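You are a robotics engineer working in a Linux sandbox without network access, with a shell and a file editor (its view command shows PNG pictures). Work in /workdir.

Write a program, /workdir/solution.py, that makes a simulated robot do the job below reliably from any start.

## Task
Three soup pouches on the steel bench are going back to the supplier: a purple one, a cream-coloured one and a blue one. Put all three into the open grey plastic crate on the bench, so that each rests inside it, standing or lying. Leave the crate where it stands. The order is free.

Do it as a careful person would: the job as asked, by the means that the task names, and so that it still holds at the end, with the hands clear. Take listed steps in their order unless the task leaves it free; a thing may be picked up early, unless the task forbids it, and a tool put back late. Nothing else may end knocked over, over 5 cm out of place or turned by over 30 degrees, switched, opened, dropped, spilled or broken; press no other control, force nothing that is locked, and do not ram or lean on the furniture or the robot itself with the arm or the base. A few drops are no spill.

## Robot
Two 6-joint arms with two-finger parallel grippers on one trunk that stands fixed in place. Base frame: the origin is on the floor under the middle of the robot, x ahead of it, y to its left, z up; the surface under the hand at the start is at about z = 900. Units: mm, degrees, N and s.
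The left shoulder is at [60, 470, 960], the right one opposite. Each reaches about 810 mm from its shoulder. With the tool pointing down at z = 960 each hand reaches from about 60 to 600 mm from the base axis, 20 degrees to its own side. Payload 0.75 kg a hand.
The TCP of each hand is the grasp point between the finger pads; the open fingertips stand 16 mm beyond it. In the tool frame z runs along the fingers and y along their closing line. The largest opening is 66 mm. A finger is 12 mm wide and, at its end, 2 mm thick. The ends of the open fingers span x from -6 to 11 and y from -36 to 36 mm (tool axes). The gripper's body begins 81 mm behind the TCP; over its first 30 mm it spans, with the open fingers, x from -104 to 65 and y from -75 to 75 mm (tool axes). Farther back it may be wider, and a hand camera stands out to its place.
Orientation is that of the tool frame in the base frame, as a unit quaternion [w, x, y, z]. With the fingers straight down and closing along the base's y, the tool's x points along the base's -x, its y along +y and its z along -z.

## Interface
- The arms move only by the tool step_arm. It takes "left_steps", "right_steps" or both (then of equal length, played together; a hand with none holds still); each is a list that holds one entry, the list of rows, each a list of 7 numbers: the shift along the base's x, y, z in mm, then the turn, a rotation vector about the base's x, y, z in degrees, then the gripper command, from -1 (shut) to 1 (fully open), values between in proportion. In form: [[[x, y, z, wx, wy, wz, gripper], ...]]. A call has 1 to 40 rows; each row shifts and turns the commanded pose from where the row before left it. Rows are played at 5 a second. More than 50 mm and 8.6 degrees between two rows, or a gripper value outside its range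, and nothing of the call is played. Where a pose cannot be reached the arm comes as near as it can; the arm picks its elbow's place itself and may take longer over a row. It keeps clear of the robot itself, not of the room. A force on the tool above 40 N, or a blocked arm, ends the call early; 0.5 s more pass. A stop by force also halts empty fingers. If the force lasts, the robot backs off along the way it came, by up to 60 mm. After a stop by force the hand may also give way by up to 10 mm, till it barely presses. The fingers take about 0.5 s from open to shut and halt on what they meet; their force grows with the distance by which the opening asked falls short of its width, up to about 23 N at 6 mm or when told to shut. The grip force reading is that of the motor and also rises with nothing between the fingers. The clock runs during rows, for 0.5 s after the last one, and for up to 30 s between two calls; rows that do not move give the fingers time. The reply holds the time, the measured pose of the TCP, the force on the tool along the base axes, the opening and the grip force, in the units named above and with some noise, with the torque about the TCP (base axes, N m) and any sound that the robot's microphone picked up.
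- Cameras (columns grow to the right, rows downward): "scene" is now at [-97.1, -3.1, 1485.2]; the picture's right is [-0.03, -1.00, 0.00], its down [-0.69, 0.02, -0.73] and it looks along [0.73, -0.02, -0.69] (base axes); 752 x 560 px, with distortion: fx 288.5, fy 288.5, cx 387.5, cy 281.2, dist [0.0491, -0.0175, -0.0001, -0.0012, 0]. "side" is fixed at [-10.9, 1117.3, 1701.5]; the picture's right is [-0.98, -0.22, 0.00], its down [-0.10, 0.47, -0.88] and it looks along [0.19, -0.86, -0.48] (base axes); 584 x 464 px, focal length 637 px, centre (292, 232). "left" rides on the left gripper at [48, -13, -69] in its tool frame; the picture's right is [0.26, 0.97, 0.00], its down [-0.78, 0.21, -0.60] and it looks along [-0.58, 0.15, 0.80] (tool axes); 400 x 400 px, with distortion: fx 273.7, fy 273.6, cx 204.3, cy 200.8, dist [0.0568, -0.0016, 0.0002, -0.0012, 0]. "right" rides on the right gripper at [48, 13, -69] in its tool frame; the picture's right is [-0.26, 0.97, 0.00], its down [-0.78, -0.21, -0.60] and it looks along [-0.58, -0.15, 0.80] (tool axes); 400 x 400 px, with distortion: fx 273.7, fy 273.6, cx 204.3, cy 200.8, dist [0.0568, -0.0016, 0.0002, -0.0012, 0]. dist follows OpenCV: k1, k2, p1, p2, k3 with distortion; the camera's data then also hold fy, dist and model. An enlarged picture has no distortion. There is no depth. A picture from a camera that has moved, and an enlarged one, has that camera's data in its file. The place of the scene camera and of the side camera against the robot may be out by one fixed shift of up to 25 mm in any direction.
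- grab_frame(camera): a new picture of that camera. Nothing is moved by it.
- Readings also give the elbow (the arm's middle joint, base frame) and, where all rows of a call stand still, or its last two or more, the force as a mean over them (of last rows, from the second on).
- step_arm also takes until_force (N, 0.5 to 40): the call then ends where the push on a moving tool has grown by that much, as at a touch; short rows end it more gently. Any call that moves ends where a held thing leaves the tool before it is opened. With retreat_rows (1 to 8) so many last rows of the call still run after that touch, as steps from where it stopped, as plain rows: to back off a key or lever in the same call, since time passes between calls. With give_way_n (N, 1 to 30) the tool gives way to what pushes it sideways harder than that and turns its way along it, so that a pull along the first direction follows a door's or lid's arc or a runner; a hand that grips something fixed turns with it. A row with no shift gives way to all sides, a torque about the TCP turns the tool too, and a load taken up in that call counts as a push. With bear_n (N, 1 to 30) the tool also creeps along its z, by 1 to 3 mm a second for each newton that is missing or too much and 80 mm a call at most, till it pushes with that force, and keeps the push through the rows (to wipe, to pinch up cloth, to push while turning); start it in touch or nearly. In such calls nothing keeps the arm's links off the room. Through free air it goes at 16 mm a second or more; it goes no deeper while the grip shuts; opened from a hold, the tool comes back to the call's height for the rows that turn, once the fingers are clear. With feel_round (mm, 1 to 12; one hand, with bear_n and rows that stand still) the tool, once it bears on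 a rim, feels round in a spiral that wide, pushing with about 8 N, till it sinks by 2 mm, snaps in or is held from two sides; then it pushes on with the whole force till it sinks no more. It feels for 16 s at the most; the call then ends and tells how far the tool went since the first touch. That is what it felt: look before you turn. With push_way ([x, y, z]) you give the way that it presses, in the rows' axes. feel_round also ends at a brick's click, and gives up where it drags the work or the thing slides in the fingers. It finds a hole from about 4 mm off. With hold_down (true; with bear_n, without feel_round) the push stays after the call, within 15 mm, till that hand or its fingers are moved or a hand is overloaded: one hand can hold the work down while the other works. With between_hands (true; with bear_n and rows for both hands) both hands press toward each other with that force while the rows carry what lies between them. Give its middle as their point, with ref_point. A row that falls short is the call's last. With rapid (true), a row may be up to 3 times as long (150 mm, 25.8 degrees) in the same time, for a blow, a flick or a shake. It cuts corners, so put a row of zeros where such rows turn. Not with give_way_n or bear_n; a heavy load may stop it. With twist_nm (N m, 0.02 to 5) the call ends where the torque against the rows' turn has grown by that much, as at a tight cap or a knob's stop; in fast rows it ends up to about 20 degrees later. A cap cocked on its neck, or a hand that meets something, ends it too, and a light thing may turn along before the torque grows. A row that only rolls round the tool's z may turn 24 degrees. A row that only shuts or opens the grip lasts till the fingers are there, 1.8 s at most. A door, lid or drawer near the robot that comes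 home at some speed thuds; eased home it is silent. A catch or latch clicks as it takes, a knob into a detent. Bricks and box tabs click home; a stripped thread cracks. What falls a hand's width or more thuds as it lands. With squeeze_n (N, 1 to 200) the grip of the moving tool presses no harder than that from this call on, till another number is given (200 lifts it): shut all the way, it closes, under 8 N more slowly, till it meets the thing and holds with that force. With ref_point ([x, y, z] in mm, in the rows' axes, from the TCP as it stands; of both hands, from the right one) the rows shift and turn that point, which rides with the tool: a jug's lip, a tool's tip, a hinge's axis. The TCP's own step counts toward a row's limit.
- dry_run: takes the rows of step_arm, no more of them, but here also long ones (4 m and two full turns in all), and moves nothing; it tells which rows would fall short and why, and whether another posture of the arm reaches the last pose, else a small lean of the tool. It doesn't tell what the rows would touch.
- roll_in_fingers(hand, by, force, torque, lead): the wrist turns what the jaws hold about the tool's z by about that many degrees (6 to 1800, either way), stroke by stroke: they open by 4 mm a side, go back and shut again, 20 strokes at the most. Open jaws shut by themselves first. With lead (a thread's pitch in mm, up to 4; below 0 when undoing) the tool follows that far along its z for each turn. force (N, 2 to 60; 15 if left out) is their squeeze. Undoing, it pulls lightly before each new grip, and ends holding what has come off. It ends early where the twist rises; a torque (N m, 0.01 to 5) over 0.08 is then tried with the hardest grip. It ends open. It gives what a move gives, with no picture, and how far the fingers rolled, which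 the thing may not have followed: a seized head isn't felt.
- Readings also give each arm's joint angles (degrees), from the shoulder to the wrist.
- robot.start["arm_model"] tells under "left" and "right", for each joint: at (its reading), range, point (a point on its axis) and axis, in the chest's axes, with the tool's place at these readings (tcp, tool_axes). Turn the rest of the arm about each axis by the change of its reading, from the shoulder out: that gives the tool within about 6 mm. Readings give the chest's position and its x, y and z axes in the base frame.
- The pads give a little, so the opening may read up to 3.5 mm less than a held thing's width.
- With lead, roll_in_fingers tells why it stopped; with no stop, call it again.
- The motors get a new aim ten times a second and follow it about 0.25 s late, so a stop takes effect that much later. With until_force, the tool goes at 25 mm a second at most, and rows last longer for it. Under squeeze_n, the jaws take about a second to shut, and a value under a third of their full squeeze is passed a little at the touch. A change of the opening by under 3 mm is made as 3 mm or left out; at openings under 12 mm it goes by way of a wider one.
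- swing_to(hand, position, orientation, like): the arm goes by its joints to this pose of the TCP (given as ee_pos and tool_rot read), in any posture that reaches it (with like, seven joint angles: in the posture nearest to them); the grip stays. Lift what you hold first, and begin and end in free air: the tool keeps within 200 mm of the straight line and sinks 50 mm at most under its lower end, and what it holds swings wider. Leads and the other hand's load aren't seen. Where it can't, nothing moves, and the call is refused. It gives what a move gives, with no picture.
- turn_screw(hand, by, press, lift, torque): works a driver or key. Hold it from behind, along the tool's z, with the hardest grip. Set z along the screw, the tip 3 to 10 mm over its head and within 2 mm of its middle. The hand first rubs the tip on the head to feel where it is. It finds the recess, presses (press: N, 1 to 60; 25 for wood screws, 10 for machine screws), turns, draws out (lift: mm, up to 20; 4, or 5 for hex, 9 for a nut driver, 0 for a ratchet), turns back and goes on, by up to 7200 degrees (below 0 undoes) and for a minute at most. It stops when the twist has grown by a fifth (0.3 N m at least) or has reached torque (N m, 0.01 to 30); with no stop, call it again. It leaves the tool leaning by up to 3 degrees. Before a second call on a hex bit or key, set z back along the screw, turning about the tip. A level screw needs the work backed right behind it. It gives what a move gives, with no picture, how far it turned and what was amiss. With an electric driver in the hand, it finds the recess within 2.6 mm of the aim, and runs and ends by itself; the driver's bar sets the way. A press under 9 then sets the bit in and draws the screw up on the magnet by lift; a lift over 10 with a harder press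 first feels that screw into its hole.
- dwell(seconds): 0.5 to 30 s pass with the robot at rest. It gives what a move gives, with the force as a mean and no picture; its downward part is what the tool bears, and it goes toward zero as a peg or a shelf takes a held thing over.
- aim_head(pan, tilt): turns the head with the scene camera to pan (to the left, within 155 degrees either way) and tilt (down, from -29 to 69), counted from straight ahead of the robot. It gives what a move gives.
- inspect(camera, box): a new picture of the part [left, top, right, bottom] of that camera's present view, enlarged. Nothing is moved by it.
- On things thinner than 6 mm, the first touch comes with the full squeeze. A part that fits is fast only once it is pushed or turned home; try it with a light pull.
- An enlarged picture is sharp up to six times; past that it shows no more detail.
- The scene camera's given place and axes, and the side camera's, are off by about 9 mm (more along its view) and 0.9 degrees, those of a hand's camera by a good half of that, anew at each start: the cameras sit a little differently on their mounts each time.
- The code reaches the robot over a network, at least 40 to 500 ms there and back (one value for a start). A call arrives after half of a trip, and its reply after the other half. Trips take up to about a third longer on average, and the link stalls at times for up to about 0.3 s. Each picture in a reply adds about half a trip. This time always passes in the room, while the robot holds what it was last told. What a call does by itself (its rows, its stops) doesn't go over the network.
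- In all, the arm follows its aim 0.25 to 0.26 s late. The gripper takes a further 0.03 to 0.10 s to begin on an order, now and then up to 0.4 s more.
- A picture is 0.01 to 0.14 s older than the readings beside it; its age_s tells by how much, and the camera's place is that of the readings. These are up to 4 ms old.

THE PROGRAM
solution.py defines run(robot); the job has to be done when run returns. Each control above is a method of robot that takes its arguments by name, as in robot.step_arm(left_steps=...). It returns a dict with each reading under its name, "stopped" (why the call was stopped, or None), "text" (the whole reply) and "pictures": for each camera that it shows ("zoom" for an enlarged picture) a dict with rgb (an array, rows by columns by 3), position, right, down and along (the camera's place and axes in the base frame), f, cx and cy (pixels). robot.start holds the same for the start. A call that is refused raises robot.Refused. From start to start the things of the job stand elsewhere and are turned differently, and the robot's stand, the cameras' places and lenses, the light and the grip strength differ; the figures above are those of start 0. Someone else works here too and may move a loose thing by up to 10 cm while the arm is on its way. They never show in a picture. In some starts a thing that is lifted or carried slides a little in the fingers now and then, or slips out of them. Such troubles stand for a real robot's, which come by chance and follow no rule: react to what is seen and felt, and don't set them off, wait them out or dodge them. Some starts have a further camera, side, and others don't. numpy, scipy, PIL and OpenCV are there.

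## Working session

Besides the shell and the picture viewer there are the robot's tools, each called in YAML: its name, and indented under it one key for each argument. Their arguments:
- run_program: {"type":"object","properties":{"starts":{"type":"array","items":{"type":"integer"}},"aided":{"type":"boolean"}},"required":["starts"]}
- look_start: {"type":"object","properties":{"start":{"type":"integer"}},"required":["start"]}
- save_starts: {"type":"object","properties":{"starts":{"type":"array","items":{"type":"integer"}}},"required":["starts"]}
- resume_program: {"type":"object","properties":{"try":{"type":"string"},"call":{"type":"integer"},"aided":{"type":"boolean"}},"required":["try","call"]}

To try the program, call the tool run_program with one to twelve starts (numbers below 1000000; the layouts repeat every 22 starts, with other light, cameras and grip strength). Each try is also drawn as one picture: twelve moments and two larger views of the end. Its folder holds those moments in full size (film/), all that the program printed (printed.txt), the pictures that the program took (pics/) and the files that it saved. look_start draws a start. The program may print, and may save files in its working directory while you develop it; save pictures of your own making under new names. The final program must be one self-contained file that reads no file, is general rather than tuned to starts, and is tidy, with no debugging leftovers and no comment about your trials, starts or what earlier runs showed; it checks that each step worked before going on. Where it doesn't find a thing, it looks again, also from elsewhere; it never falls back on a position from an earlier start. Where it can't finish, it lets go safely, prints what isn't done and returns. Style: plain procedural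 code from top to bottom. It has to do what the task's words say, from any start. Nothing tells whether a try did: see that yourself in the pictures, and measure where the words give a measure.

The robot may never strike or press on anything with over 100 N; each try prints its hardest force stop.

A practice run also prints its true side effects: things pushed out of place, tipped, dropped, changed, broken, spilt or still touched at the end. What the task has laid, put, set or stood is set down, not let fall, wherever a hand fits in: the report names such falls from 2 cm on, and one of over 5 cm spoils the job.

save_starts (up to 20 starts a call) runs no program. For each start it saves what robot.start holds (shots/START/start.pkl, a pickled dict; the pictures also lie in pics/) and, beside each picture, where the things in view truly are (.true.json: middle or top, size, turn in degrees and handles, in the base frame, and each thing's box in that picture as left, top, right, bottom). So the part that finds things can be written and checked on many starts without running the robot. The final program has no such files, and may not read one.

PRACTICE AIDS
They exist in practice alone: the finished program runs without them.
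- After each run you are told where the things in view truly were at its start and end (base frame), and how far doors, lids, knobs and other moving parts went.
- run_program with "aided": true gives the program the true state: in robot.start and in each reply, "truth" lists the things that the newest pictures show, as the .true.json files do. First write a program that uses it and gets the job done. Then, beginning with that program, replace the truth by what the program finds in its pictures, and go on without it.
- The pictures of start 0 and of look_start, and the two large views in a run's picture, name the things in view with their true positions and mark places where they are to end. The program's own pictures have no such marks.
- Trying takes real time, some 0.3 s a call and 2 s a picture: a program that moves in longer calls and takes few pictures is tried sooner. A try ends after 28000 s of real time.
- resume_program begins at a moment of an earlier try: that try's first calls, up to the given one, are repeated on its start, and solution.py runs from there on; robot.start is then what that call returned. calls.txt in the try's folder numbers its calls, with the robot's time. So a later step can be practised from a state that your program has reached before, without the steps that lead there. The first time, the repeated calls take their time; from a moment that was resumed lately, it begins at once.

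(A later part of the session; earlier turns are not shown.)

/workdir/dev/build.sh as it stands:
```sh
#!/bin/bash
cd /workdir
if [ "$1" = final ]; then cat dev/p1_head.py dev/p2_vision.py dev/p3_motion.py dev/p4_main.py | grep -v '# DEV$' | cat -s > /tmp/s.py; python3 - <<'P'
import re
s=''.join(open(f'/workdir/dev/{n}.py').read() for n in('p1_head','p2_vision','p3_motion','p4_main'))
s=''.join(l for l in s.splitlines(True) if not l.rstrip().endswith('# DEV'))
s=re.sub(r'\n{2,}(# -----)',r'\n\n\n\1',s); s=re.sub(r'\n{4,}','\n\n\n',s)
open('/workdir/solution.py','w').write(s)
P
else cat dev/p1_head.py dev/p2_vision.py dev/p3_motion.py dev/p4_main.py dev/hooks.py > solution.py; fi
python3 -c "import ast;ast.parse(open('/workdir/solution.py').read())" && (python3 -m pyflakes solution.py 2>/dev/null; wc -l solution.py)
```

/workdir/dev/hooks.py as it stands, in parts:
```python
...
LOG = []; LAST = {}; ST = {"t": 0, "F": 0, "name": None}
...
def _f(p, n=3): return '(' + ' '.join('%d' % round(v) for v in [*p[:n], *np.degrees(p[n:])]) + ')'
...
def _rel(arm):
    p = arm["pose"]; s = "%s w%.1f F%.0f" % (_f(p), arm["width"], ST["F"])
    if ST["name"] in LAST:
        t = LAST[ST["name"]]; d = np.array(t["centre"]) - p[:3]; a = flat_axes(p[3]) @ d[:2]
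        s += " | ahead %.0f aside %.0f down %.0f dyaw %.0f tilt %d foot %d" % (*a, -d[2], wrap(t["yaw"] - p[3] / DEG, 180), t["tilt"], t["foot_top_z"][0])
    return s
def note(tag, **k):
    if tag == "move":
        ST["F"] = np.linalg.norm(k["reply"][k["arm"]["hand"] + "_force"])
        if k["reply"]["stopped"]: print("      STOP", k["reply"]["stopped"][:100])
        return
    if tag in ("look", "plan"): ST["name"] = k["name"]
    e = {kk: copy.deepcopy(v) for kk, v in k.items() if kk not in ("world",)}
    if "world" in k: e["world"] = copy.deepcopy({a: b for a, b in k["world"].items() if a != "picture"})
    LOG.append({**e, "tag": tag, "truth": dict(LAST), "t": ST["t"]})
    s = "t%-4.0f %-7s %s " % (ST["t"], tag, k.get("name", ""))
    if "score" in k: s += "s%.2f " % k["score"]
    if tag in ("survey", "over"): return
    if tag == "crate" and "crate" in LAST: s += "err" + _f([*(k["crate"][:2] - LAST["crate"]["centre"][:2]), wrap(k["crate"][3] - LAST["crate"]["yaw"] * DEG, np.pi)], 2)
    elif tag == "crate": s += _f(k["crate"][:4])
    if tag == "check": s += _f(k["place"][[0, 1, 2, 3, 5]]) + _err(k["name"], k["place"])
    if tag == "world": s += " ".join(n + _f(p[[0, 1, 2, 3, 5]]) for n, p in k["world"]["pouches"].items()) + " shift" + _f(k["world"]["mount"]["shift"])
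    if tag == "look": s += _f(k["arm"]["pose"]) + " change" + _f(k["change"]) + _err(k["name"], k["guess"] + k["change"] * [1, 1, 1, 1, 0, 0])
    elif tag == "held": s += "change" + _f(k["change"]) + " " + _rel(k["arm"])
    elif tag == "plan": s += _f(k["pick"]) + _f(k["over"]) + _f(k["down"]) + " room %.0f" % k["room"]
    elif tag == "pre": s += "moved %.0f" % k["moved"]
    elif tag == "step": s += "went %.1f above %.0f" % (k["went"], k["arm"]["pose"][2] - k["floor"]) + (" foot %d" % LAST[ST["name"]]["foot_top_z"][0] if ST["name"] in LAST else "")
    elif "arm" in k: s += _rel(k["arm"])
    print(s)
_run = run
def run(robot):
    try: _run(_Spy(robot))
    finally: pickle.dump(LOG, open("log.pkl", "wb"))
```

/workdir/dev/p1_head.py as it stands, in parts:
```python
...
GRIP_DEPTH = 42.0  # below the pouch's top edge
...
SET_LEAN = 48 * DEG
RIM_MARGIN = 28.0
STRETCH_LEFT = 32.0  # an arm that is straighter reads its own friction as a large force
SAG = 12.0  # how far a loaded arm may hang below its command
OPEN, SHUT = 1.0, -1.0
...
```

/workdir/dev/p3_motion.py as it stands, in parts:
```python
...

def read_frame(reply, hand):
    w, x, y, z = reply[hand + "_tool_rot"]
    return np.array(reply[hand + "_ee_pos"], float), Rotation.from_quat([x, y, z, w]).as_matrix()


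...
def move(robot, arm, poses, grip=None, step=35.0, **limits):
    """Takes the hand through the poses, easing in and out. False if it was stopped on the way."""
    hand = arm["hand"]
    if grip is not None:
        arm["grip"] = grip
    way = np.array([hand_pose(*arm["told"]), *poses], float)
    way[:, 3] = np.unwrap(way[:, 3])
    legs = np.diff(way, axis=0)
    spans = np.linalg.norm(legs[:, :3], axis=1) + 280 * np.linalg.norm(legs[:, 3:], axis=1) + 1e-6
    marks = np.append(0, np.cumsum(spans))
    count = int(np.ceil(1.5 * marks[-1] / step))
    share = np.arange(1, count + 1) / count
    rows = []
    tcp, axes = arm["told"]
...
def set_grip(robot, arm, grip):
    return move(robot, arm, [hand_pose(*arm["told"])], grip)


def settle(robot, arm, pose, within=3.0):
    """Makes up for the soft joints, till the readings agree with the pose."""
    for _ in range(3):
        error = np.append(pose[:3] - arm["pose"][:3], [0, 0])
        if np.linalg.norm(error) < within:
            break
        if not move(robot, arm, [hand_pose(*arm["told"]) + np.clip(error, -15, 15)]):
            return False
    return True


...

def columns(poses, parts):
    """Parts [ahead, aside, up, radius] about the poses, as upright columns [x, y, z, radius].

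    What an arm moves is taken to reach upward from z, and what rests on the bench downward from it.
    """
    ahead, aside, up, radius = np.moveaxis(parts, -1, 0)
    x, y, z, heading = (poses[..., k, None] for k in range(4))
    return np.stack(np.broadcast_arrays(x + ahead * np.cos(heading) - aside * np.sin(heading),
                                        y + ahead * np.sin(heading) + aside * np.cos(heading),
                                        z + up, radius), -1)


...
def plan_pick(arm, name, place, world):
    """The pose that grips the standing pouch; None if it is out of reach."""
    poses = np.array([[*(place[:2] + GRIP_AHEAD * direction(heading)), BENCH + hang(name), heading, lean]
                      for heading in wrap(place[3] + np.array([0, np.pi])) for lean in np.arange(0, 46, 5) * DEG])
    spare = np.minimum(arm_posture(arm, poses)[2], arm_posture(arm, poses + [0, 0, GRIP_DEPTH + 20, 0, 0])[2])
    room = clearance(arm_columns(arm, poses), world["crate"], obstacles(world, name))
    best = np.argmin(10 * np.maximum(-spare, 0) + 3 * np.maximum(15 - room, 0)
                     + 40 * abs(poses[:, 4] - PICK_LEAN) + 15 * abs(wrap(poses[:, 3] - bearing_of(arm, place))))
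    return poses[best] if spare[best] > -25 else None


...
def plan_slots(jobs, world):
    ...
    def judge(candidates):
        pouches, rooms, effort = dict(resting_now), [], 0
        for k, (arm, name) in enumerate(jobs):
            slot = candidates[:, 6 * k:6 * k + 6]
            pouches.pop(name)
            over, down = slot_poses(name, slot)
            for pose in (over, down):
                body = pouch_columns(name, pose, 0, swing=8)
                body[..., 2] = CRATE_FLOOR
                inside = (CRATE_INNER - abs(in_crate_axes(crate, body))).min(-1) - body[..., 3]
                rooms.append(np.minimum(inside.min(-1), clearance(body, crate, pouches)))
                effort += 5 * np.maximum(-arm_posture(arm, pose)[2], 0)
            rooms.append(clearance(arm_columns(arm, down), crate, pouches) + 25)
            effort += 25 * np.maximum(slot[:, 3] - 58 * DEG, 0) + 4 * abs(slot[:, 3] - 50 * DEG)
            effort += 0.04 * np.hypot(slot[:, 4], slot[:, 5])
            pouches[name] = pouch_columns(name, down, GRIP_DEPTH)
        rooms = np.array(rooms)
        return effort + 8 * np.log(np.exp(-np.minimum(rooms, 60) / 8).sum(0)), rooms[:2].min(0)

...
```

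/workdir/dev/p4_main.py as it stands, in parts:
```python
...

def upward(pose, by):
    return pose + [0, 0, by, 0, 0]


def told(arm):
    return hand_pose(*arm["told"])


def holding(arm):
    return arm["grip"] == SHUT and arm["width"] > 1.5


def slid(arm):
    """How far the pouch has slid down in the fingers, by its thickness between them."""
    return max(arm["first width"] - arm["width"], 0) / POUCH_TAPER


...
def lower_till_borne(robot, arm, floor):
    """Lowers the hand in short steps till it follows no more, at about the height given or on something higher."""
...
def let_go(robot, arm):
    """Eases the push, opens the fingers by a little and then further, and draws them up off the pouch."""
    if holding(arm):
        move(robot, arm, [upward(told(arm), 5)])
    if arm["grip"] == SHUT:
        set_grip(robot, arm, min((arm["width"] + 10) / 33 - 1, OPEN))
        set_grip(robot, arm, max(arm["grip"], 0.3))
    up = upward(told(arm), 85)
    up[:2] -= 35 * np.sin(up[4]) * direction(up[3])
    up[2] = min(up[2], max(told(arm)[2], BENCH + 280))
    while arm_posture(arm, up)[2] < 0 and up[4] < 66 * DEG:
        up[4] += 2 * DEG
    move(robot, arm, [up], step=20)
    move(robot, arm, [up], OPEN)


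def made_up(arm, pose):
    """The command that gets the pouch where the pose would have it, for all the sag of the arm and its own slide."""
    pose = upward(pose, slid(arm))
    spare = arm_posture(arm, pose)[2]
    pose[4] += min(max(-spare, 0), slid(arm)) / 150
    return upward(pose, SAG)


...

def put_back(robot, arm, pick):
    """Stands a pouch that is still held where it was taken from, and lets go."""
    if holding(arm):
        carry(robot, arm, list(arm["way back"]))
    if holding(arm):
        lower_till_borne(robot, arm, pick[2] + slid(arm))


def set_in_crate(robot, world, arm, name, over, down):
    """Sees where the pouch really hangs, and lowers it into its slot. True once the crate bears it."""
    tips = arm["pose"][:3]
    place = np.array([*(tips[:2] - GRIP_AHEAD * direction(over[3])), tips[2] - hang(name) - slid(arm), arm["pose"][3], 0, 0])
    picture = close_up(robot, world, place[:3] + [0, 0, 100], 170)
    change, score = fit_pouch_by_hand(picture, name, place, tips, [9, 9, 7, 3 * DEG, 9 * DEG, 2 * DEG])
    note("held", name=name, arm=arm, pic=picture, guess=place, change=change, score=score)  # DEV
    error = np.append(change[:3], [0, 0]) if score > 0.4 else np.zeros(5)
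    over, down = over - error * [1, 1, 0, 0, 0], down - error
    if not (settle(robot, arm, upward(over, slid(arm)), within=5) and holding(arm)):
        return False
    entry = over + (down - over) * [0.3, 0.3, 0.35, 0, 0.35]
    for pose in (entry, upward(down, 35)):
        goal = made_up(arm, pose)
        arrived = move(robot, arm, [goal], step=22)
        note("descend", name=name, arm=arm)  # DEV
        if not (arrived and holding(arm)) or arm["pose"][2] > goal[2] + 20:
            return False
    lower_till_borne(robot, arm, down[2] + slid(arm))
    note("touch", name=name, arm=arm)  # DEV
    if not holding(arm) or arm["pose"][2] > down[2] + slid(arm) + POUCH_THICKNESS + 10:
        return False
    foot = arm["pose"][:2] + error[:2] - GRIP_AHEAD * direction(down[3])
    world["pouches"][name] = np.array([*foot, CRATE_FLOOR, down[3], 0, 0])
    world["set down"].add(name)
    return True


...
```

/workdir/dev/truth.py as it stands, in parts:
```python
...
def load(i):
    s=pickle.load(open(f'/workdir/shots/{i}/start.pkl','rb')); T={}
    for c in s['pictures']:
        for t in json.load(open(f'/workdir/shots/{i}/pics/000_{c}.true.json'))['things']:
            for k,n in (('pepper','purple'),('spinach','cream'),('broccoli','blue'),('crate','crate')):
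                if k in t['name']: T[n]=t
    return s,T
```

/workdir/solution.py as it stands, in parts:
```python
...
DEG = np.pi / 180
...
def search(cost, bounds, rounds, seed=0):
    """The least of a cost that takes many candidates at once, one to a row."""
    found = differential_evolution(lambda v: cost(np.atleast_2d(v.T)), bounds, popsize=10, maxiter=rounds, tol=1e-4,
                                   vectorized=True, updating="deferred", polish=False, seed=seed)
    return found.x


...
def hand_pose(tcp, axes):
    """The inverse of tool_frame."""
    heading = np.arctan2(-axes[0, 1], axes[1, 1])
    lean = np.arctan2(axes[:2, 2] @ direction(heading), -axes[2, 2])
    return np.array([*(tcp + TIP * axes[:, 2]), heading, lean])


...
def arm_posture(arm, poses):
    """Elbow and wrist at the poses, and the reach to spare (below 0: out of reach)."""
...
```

```bash
cd /workdir/runs && grep -n -B8 -A8 STOP 009_start11/printed.txt | cut -c1-190 | head -70; echo; sed -n 5,75p 009_start12/printed.txt | grep -v -E 'crate|check|world' | cut -c1-150
```

```text
12-t58   shut    purple (372 219 1060 -117 20) w12.5 F3 | ahead 0 aside -1 down 59 dyaw -0 tilt 0 foot 900
13-t59   lift    purple (372 219 1086 -116 20) w12.5 F22 | ahead 1 aside -1 down 59 dyaw -1 tilt 1 foot 926
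14-t64   way      (400 177 1262 -81 45) w12.5 F20 | ahead 6 aside -5 down 60 dyaw -2 tilt 6 foot 1094
15-t69   way      (429 -7 1264 -44 66) w12.5 F30 | ahead 12 aside 1 down 72 dyaw -1 tilt 7 foot 1083
16-t70   way      (437 -41 1249 -38 71) w12.5 F32 | ahead 14 aside 4 down 74 dyaw -1 tilt 8 foot 1065
17-t70   crate    s0.79 err(7 3 0)
18-t70   held    purple s0.81 change(2 1 -10 0 -11 4) (437 -41 1249 -38 71) w12.5 F32 | ahead 14 aside 4 down 74 dyaw -1 tilt 7 foot 1066
19-t77   descend purple (447 -43 1194 -39 63) w12.3 F14 | ahead 3 aside 4 down 75 dyaw -1 tilt 1 foot 1017
20:      STOP stopped in row 13 (left hand): the force on the tool passed its limit at 40 N (the readings are from
21-t80   descend purple (482 -40 1108 -38 46) w12.3 F15 | ahead -17 aside 2 down 71 dyaw -2 tilt 17 foot 917
22:      STOP stopped in row 5 (left hand): the force on the tool passed its limit at 40 N (the readings are from 
23-t82   way      (480 -44 1099 -38 47) w12.3 F28 | ahead -16 aside 2 down 71 dyaw -2 tilt 16 foot 909
24:      STOP stopped in row 7 (left hand): the force on the tool passed its limit at 40 N (the readings are from 
25-t84   way      (476 -47 1098 -38 49) w12.5 F37 | ahead -13 aside 4 down 72 dyaw -1 tilt 13 foot 910
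26-t88   way      (447 -53 1248 -38 78) w12.3 F20 | ahead 15 aside 6 down 74 dyaw -1 tilt 7 foot 1064
27-t88   crate    s0.79 err(7 3 0)
28-t88   held    purple s0.81 change(10 2 -11 1 -9 2) (447 -53 1248 -38 78) w12.3 F20 | ahead 15 aside 6 down 74 dyaw -1 tilt 7 foot 1065
29-t95   descend purple (440 -42 1207 -39 64) w12.3 F33 | ahead -4 aside 3 down 75 dyaw -1 tilt 7 foot 1022
30:      STOP stopped in row 13 (left hand): the force on the tool passed its limit at 40 N (the readings are from
31-t99   descend purple (475 -40 1124 -39 48) w12.2 F15 | ahead -12 aside 2 down 72 dyaw -2 tilt 13 foot 936
32:      STOP stopped in row 5 (left hand): the force on the tool passed its limit at 40 N (the readings are from 
33-t100  way      (473 -45 1111 -38 48) w12.2 F15 | ahead -12 aside 1 down 72 dyaw -2 tilt 12 foot 924
34:      STOP stopped in row 5 (left hand): the force on the tool passed its limit at 40 N (the readings are from 
35-t102  way      (472 -47 1097 -38 49) w12.2 F23 | ahead -11 aside 3 down 73 dyaw -2 tilt 12 foot 910
36-t107  way      (445 -51 1246 -39 78) w12.0 F12 | ahead 15 aside 6 down 75 dyaw -0 tilt 8 foot 1061
37-t107  crate    s0.79 err(6 3 0)
38-t107  held    purple s0.80 change(11 3 -10 1 -9 2) (445 -51 1246 -39 78) w12.0 F12 | ahead 15 aside 6 down 74 dyaw -0 tilt 8 foot 1062
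39-t114  descend purple (439 -40 1206 -39 64) w12.0 F34 | ahead -3 aside 1 down 76 dyaw -1 tilt 7 foot 1021
40-t117  descend purple (473 -38 1127 -39 49) w12.0 F35 | ahead -12 aside 0 down 73 dyaw -2 tilt 12 foot 939
41-t119  step     went 14.7 above 30 foot 923
42-t120  step     went 13.8 above 16 foot 909

t29   look    blue s0.71 (316 394 1140 -35 0) change(3 -7 3 -3 1 -2) err(-4 -11 3 -1) tilt0
t29   plan    blue (378 348 1044 4 20)(444 33 1242 -59 58)(472 33 1056 -59 48) room 57
t48   pre     blue s0.90 moved 3
t55   shut    blue (377 350 1041 4 19) w16.0 F4 | ahead 1 aside 4 down 47 dyaw 2 tilt 2 foot 900
t56   lift    blue (377 348 1071 4 19) w16.0 F15 | ahead 1 aside 5 down 47 dyaw 2 tilt 3 foot 930
t60   way      (378 348 1274 -9 35) w14.4 F25 | ahead 7 aside 5 down 53 dyaw 2 tilt 5 foot 1121
t62   way      (390 297 1311 -17 38) w14.4 F29 | ahead 8 aside 5 down 54 dyaw 2 tilt 7 foot 1157
t68   way      (447 31 1248 -58 58) w14.4 F32 | ahead 11 aside 2 down 58 dyaw 1 tilt 7 foot 1089
t68   held    blue s1.13 change(-2 -16 1 -1 -8 1) (447 31 1248 -58 58) w14.4 F32 | ahead 12 aside 1 down 58 dyaw 0 tilt 7 foot 1089
t75   descend blue (456 47 1182 -59 53) w12.5 F3 | ahead 3 aside 0 down 66 dyaw 1 tilt 2 foot 1020
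t77   descend blue (471 49 1110 -59 48) w12.5 F3 | ahead -4 aside -1 down 66 dyaw -0 tilt 8 foot 943
t79   step     went 8.2 above 32 foot 934
t80   step     went 9.1 above 23 foot 925
t82   step     went 7.8 above 16 foot 918
t83   step     went 7.1 above 8 foot 911
t84   step     went 6.9 above 2 foot 912
t86   step     went 0.1 above 1 foot 912
t86   touch   blue (476 48 1071 -58 49) w12.5 F20 | ahead 3 aside -3 down 66 dyaw -1 tilt 0 foot 912
t96   gone    blue (465 67 1132 -59 46) w65.4 F9 | ahead 24 aside -3 down 127 dyaw -0 tilt 0 foot 912
t114  look    purple s0.79 (431 331 1138 -57 8) change(-3 3 6 -1 0 -3) err(-6 -5 6 -2) tilt0
t114  plan    purple (481 257 1058 -16 20)(365 9 1256 -78 58)(365 9 1070 -78 48) room 49
t128  pre     purple s1.01 moved 1
t136  shut    purple (481 256 1061 -16 18) w13.7 F13 | ahead 1 aside 4 down 61 dyaw 1 tilt 1 foot 900
t137  lift    purple (481 257 1082 -16 19) w13.7 F21 | ahead 0 aside 4 down 61 dyaw 1 tilt 1 foot 921
      STOP stopped in row 7 (left hand): the held thing left the tool; the commanded pose is now the measured o
t140  way      (448 245 1168 -15 28) w0.0 F2 | ahead 40 aside 17 down 168 dyaw -10 tilt 0 foot 900
t147  gone    purple (437 247 1172 -15 27) w66.1 F15 | ahead 51 aside 18 down 172 dyaw -10 tilt 0 foot 900
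t163  look    purple s0.78 (452 329 1144 -68 9) change(-3 3 4 0 -1 -2) err(-7 -5 4 -2) tilt0
t163  plan    purple (487 244 1058 -27 20)(364 10 1256 -78 58)(364 10 1070 -78 48) room 49
t176  pre     purple s1.00 moved 0
t184  shut    purple (487 244 1063 -27 19) w13.3 F3 | ahead 1 aside 4 down 62 dyaw 2 tilt 1 foot 900
t185  lift    purple (485 245 1087 -27 19) w12.5 F21 | ahead -1 aside 3 down 64 dyaw 1 tilt 2 foot 920
t190  way      (428 283 1237 12 33) w12.5 F13 | ahead 6 aside 4 down 63 dyaw 1 tilt 3 foot 1069
t196  way      (363 124 1317 -46 51) w11.8 F22 | ahead 9 aside 5 down 71 dyaw 1 tilt 3 foot 1142
t199  way      (364 8 1267 -78 58) w11.8 F31 | ahead 10 aside 1 down 76 dyaw 1 tilt 3 foot 1087
t199  held    purple s1.25 change(-9 -18 -6 0 -3 0) (364 8 1267 -78 58) w11.8 F31 | ahead 10 aside 1 down 76 dyaw 1 tilt 3 foot 1087
t207  descend purple (381 22 1187 -78 52) w11.8 F23 | ahead 1 aside -2 down 76 dyaw -0 tilt 5 foot 1004
t210  descend purple (377 26 1103 -78 46) w11.8 F24 | ahead -7 aside -2 down 75 dyaw -0 tilt 11 foot 915
t211  step     went 4.7 above 16 foot 910
t213  step     went 0.8 above 16 foot 910
t214  step     went 0.7 above 15 foot 910
t214  touch   purple (375 27 1097 -78 47) w11.8 F20 | ahead -6 aside -2 down 75 dyaw -0 tilt 9 foot 910
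t224  gone    purple (369 49 1165 -78 47) w65.7 F9 | ahead 6 aside -3 down 153 dyaw 6 tilt 0 foot 912
t241  look    cream s1.17 (445 -345 1137 -100 1) change(10 14 4 -1 0 -1) err(1 3 4 -1) tilt0
t241  plan    cream (447 -399 1058 -59 20)(440 -120 1256 27 50)(440 -120 1070 27 44) room 57
```

```bash
cd /workdir/runs && grep -h -E ' (shut|pre) ' 009_start*/printed.txt | cut -c1-130
```

```text
t50   pre     purple s1.01 moved 1
t58   shut    purple (372 219 1060 -117 20) w12.5 F3 | ahead 0 aside -1 down 59 dyaw -0 tilt 0 foot 900
t165  pre     blue s0.89 moved 1
t172  shut    blue (519 397 1047 3 20) w13.9 F1 | ahead -4 aside -0 down 53 dyaw 0 tilt 1 foot 900
t251  pre     cream s0.99 moved 2
t257  shut    cream (439 -346 1054 88 20) w13.4 F18 | ahead 3 aside -1 down 54 dyaw -1 tilt 1 foot 900
t48   pre     blue s0.90 moved 3
t55   shut    blue (377 350 1041 4 19) w16.0 F4 | ahead 1 aside 4 down 47 dyaw 2 tilt 2 foot 900
t128  pre     purple s1.01 moved 1
t136  shut    purple (481 256 1061 -16 18) w13.7 F13 | ahead 1 aside 4 down 61 dyaw 1 tilt 1 foot 900
t176  pre     purple s1.00 moved 0
t184  shut    purple (487 244 1063 -27 19) w13.3 F3 | ahead 1 aside 4 down 62 dyaw 2 tilt 1 foot 900
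t253  pre     cream s0.84 moved 0
t259  shut    cream (446 -401 1060 -58 20) w12.5 F13 | ahead -5 aside 0 down 60 dyaw 0 tilt 1 foot 900
t50   pre     blue s1.12 moved 0
t55   shut    blue (335 488 1045 -84 21) w12.0 F10 | ahead 3 aside 7 down 52 dyaw -2 tilt 1 foot 900
t121  pre     purple s1.19 moved 0
t125  shut    purple (408 272 1063 -32 19) w12.5 F10 | ahead -3 aside -5 down 63 dyaw 1 tilt 1 foot 900
t185  pre     cream s0.79 moved 1
t191  shut    cream (413 -376 1058 -33 20) w12.5 F14 | ahead -1 aside 3 down 57 dyaw 3 tilt 1 foot 900
t53   pre     purple s1.02 moved 0
t58   shut    purple (267 334 1058 -100 20) w14.0 F9 | ahead -7 aside 1 down 58 dyaw 3 tilt 1 foot 900
t127  pre     blue s0.92 moved 1
t133  shut    blue (438 356 1045 -6 19) w14.3 F9 | ahead -8 aside 2 down 52 dyaw 2 tilt 1 foot 900
t189  pre     cream s1.13 moved 0
t195  shut    cream (382 -439 1055 88 21) w14.6 F9 | ahead -2 aside 1 down 55 dyaw 4 tilt 0 foot 900
t56   pre     blue s1.15 moved 1
t61   shut    blue (400 385 1049 -97 21) w12.6 F15 | ahead -10 aside 4 down 55 dyaw 1 tilt 3 foot 900
t129  pre     purple s0.81 moved 1
t137  shut    purple (386 188 1060 -11 19) w13.6 F1 | ahead -5 aside -2 down 59 dyaw 5 tilt 1 foot 900
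t207  pre     cream s1.10 moved 0
t215  shut    cream (563 -362 1064 -1 23) w12.2 F2 | ahead -6 aside -1 down 63 dyaw 4 tilt 2 foot 900
t57   pre     blue s1.11 moved 0
t63   shut    blue (388 459 1048 -71 20) w14.0 F14 | ahead -10 aside 2 down 54 dyaw -1 tilt 4 foot 899
t145  pre     purple s1.11 moved 1
t153  shut    purple (388 177 1059 -21 19) w13.2 F10 | ahead -2 aside -2 down 59 dyaw -3 tilt 0 foot 900
t234  pre     cream s0.71 moved 1
t241  shut    cream (378 -396 1057 -35 20) w13.2 F10 | ahead -4 aside -1 down 57 dyaw 4 tilt 1 foot 900
```

```bash
cd /workdir && cat > dev/q1.py <<'P'
import sys; sys.path.insert(0,'.'); sys.path.insert(0,'dev')
from solution import *
import pickle,glob,re
rows=[]
for d in sorted(glob.glob('runs/00[89]_*')):
    L=pickle.load(open(d+'/log.pkl','rb'))
    lines=[l for l in open(d+'/printed.txt') if re.match(r't\d+\s+(way|descend) ',l)]
    E=[e for e in L if e['tag'] in('way','descend')]
    for e,l in zip(E,lines):
        a=e['arm']; F=float(re.search(r' F(\d+)',l).group(1))
        p=hand_pose(*a['told']); 
        el,wr,sp=arm_posture(a,a['pose'])
        left=a['upper']+a['fore']-np.linalg.norm(wr-a['shoulder'])
        rows.append((d[-7:],e['tag'],left,F,a['pose'][4]/DEG,p[2]-a['pose'][2]))
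print(a['upper'],a['fore'],a['palm'])
import collections
for d in sorted({r[0] for r in rows}):
    print(d,' '.join('%s%d:%d'%(r[1][0],r[2],r[3]) for r in rows if r[0]==d))
P
python3 dev/q1.py; sed -n 20,60p runs/009_start11/printed.txt | grep -A1 STOP | grep STOP | head -2; grep -E 'plan' runs/009_start11/printed.txt
```

```text
305.82388722923525 300.0060166063341 213.8031281036411
_start2 w35:29 w33:31 w34:31 d58:13 d62:3 w55:27 w33:26 w34:33 d61:25 d79:10 w50:28 w33:31 w34:30 d65:29 d105:23
_start5 w37:22 w33:22 w33:6 d59:4 d61:17 w43:27 w34:5 w35:28 d79:23 d120:19
_start6 w47:27 w53:14 w34:31 d31:8 d20:17 w35:25 w33:31 w34:15 d49:4 d64:5 w40:27 w35:23 w35:29 d75:22 d115:17
_start7 w73:25 w49:29 w33:34 d60:25 d72:6 w37:29 w34:32 w34:16 d66:28 d103:21 w33:28 w34:26 w34:17 d67:25 d90:13
_start8 w37:27 w32:30 w36:19 d50:3 d50:26 w36:30 w34:30 w35:24 d56:18 d74:3 w34:22 w35:19 w33:3 d48:5 d48:27
_start9 w59:24 w56:17 w34:27 d59:4 d43:28 w46:21 w32:26 w35:30 d57:11 d60:15 w49:28 w33:31 w33:28 d68:24 d114:19
start11 w35:20 w40:30 w35:32 d38:14 d15:15 w20:28 w27:37 w44:20 d38:33 d15:15 w20:15 w28:23 w47:12 d40:34 d19:35 w31:34 w31:32 w31:17 d52:9 d59:1 w68:11 w33:34 w32:34 d61:13 d64:8
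start12 w68:25 w33:29 w34:32 d64:3 d79:3 w74:2 w42:13 w32:22 w34:31 d67:23 d102:24 w43:16 w35:31 w34:17 d65:25 d108:23
      STOP stopped in row 13 (left hand): the force on the tool passed its limit at 40 N (the readings are from
      STOP stopped in row 5 (left hand): the force on the tool passed its limit at 40 N (the readings are from 
t31   plan    purple (372 217 1058 -117 20)(435 -38 1256 -38 73)(485 -37 1070 -38 48) room 33
t151  plan    blue (519 398 1044 3 20)(377 -57 1242 -69 65)(380 -64 1056 -69 48) room 35
t242  plan    cream (438 -347 1058 88 20)(517 -141 1256 15 60)(570 -131 1070 15 48) room 39
```

```bash
cd /workdir/dev && cat > ed.py <<'P'
def sub(f,a,b):
    f='/workdir/dev/'+f
    s=open(f).read(); assert s.count(a)==1,(f,a,s.count(a)); open(f,'w').write(s.replace(a,b))
def between(f,a,b,new):
    f='/workdir/dev/'+f
    s=open(f).read(); i=s.index(a); j=s.index(b,i) if b else len(s); open(f,'w').write(s[:i]+new+s[j:])
P
python3 - <<'P'
from ed import *
sub('p3_motion.py','''                effort += 5 * np.maximum(-arm_posture(arm, pose)[2], 0)
''','''            for pose in (over, upward(down, HOVER)):
                effort += 5 * np.maximum(-arm_posture(arm, pose)[2], 0)
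''')
sub('p1_head.py','RIM_MARGIN = 28.0\n','RIM_MARGIN = 28.0\nHOVER = 35.0  # from this height on a pouch is lowered by feel\n')
between('p4_main.py','def upward','def holding','')
sub('p3_motion.py','def read_frame','''def upward(pose, by):
    return pose + [0, 0, by, 0, 0]


def told(arm):
    return hand_pose(*arm["told"])


def read_frame''')
s=open('p3_motion.py').read()
s=s.replace('np.array([hand_pose(*arm["told"]), *poses], float)','np.array([told(arm), *poses], float)').replace('move(robot, arm, [hand_pose(*arm["told"])], grip)','move(robot, arm, [told(arm)], grip)').replace('[hand_pose(*arm["told"]) + np.clip','[told(arm) + np.clip').replace('poses + [0, 0, GRIP_DEPTH + 20, 0, 0]','upward(poses, GRIP_DEPTH + 20)')
s=s.replace('def columns(poses, parts):','''def within_reach(arm, pose):
    """The pose, leaning a little more if the arm would be too straight for it."""
    poses = pose + np.outer(np.arange(13), [0, 0, 0, 0, DEG])
    return poses[np.minimum(arm_posture(arm, poses)[2], 0).argmax()]


def columns(poses, parts):''')
open('p3_motion.py','w').write(s)
sub('p4_main.py','''    while arm_posture(arm, up)[2] < 0 and up[4] < 66 * DEG:
        up[4] += 2 * DEG
''','''    up = within_reach(arm, up)
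''')
between('p4_main.py','def made_up','def put_back','''def bring(robot, arm, pose, step):
    """Takes the pouch to the pose, making up for the arm's sag and its own slide. False if it is lost or held up."""
    goal = upward(within_reach(arm, upward(pose, slid(arm))), SAG)
    for extra in (0, 4 * DEG, 8 * DEG):
        move(robot, arm, [goal + [0, 0, 0, 0, extra]], step=step)
        note("way", arm=arm, goal=goal)  # DEV
        if not holding(arm):
            return False
        if np.linalg.norm(upward(goal, -SAG / 2)[:3] - arm["pose"][:3]) < 25:
            return True
    return False


def carry(robot, arm, way):
    """Carries the pouch through the poses, and keeps them as the way back."""
    for pose in way:
        if not bring(robot, arm, pose, 32):
            return False
        arm["way back"].insert(0, pose)
    return True


''')
between('p4_main.py','    for pose in (entry, upward(down, 35)):','    lower_till_borne(robot, arm, down[2]','''    if not (bring(robot, arm, entry, 22) and bring(robot, arm, upward(down, HOVER), 22)):
        return False
''')
sub('p4_main.py','''    if not (settle(robot, arm, upward(over, slid(arm)), within=5) and holding(arm)):
        return False
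''','''    settle(robot, arm, upward(over, slid(arm)), within=5)
''')
sub('p4_main.py','if not (bring(robot, arm, entry, 22) and','if not (holding(arm) and bring(robot, arm, entry, 22) and')
# hooks: trace to a file
s=open('hooks.py').read()
s=s.replace('print("      STOP", k["reply"]["stopped"][:100])','_out("      STOP " + k["reply"]["stopped"][:75] + " " + _rel(k["arm"]), True)')
s=s.replace('    print(s)\n','    if "goal" in k: s += " off" + _f(k["arm"]["pose"] - k["goal"] + [0, 0, 0, 0, 0], 3)[:-1].rsplit(" ", 2)[0] + ")"\n    _out(s)\n')
s=s.replace('def note(','TR = []\ndef _out(s, loud=False):\n    TR.append(s)\n    if loud: print(s)\ndef note(')
s=s.replace('finally: pickle.dump(LOG, open("log.pkl", "wb"))','finally: pickle.dump(LOG, open("log.pkl", "wb")); open("trace.txt", "w").write("\\n".join(TR) + "\\n"); print("looks", sum(e["tag"] == "look" for e in LOG), "plans", sum(e["tag"] == "plan" for e in LOG), "helds", sum(e["tag"] == "held" for e in LOG))')
open('hooks.py','w').write(s)
P
./build.sh; cd /workdir; (OMP_NUM_THREADS=1 python3 dev/t_plan.py 6  & OMP_NUM_THREADS=1 python3 dev/t_plan.py 11; wait)
```

```text
978 solution.py
11 p look [(42, 0, 40)] pickL20 overL72 room 27 way 39 | b look [(-42, 0, 0), (42, 8, 3)] pickL20 overL64 room 32 way 32 | c look [(-42, 0, 41)] pickL20 overL67 room 38 way 29 27s
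6 b look [(-42, 0, 50), (42, 0, 63)] pickL20 overL62 room 38 way 37 | p look [(-42, 0, 37), (42, 0, 37)] pickL20 overL70 room 31 way 31 | c look [(-42, 0, 23), (42, 0, 65)] pickL20 overL67 room 45 way 39 27s
```

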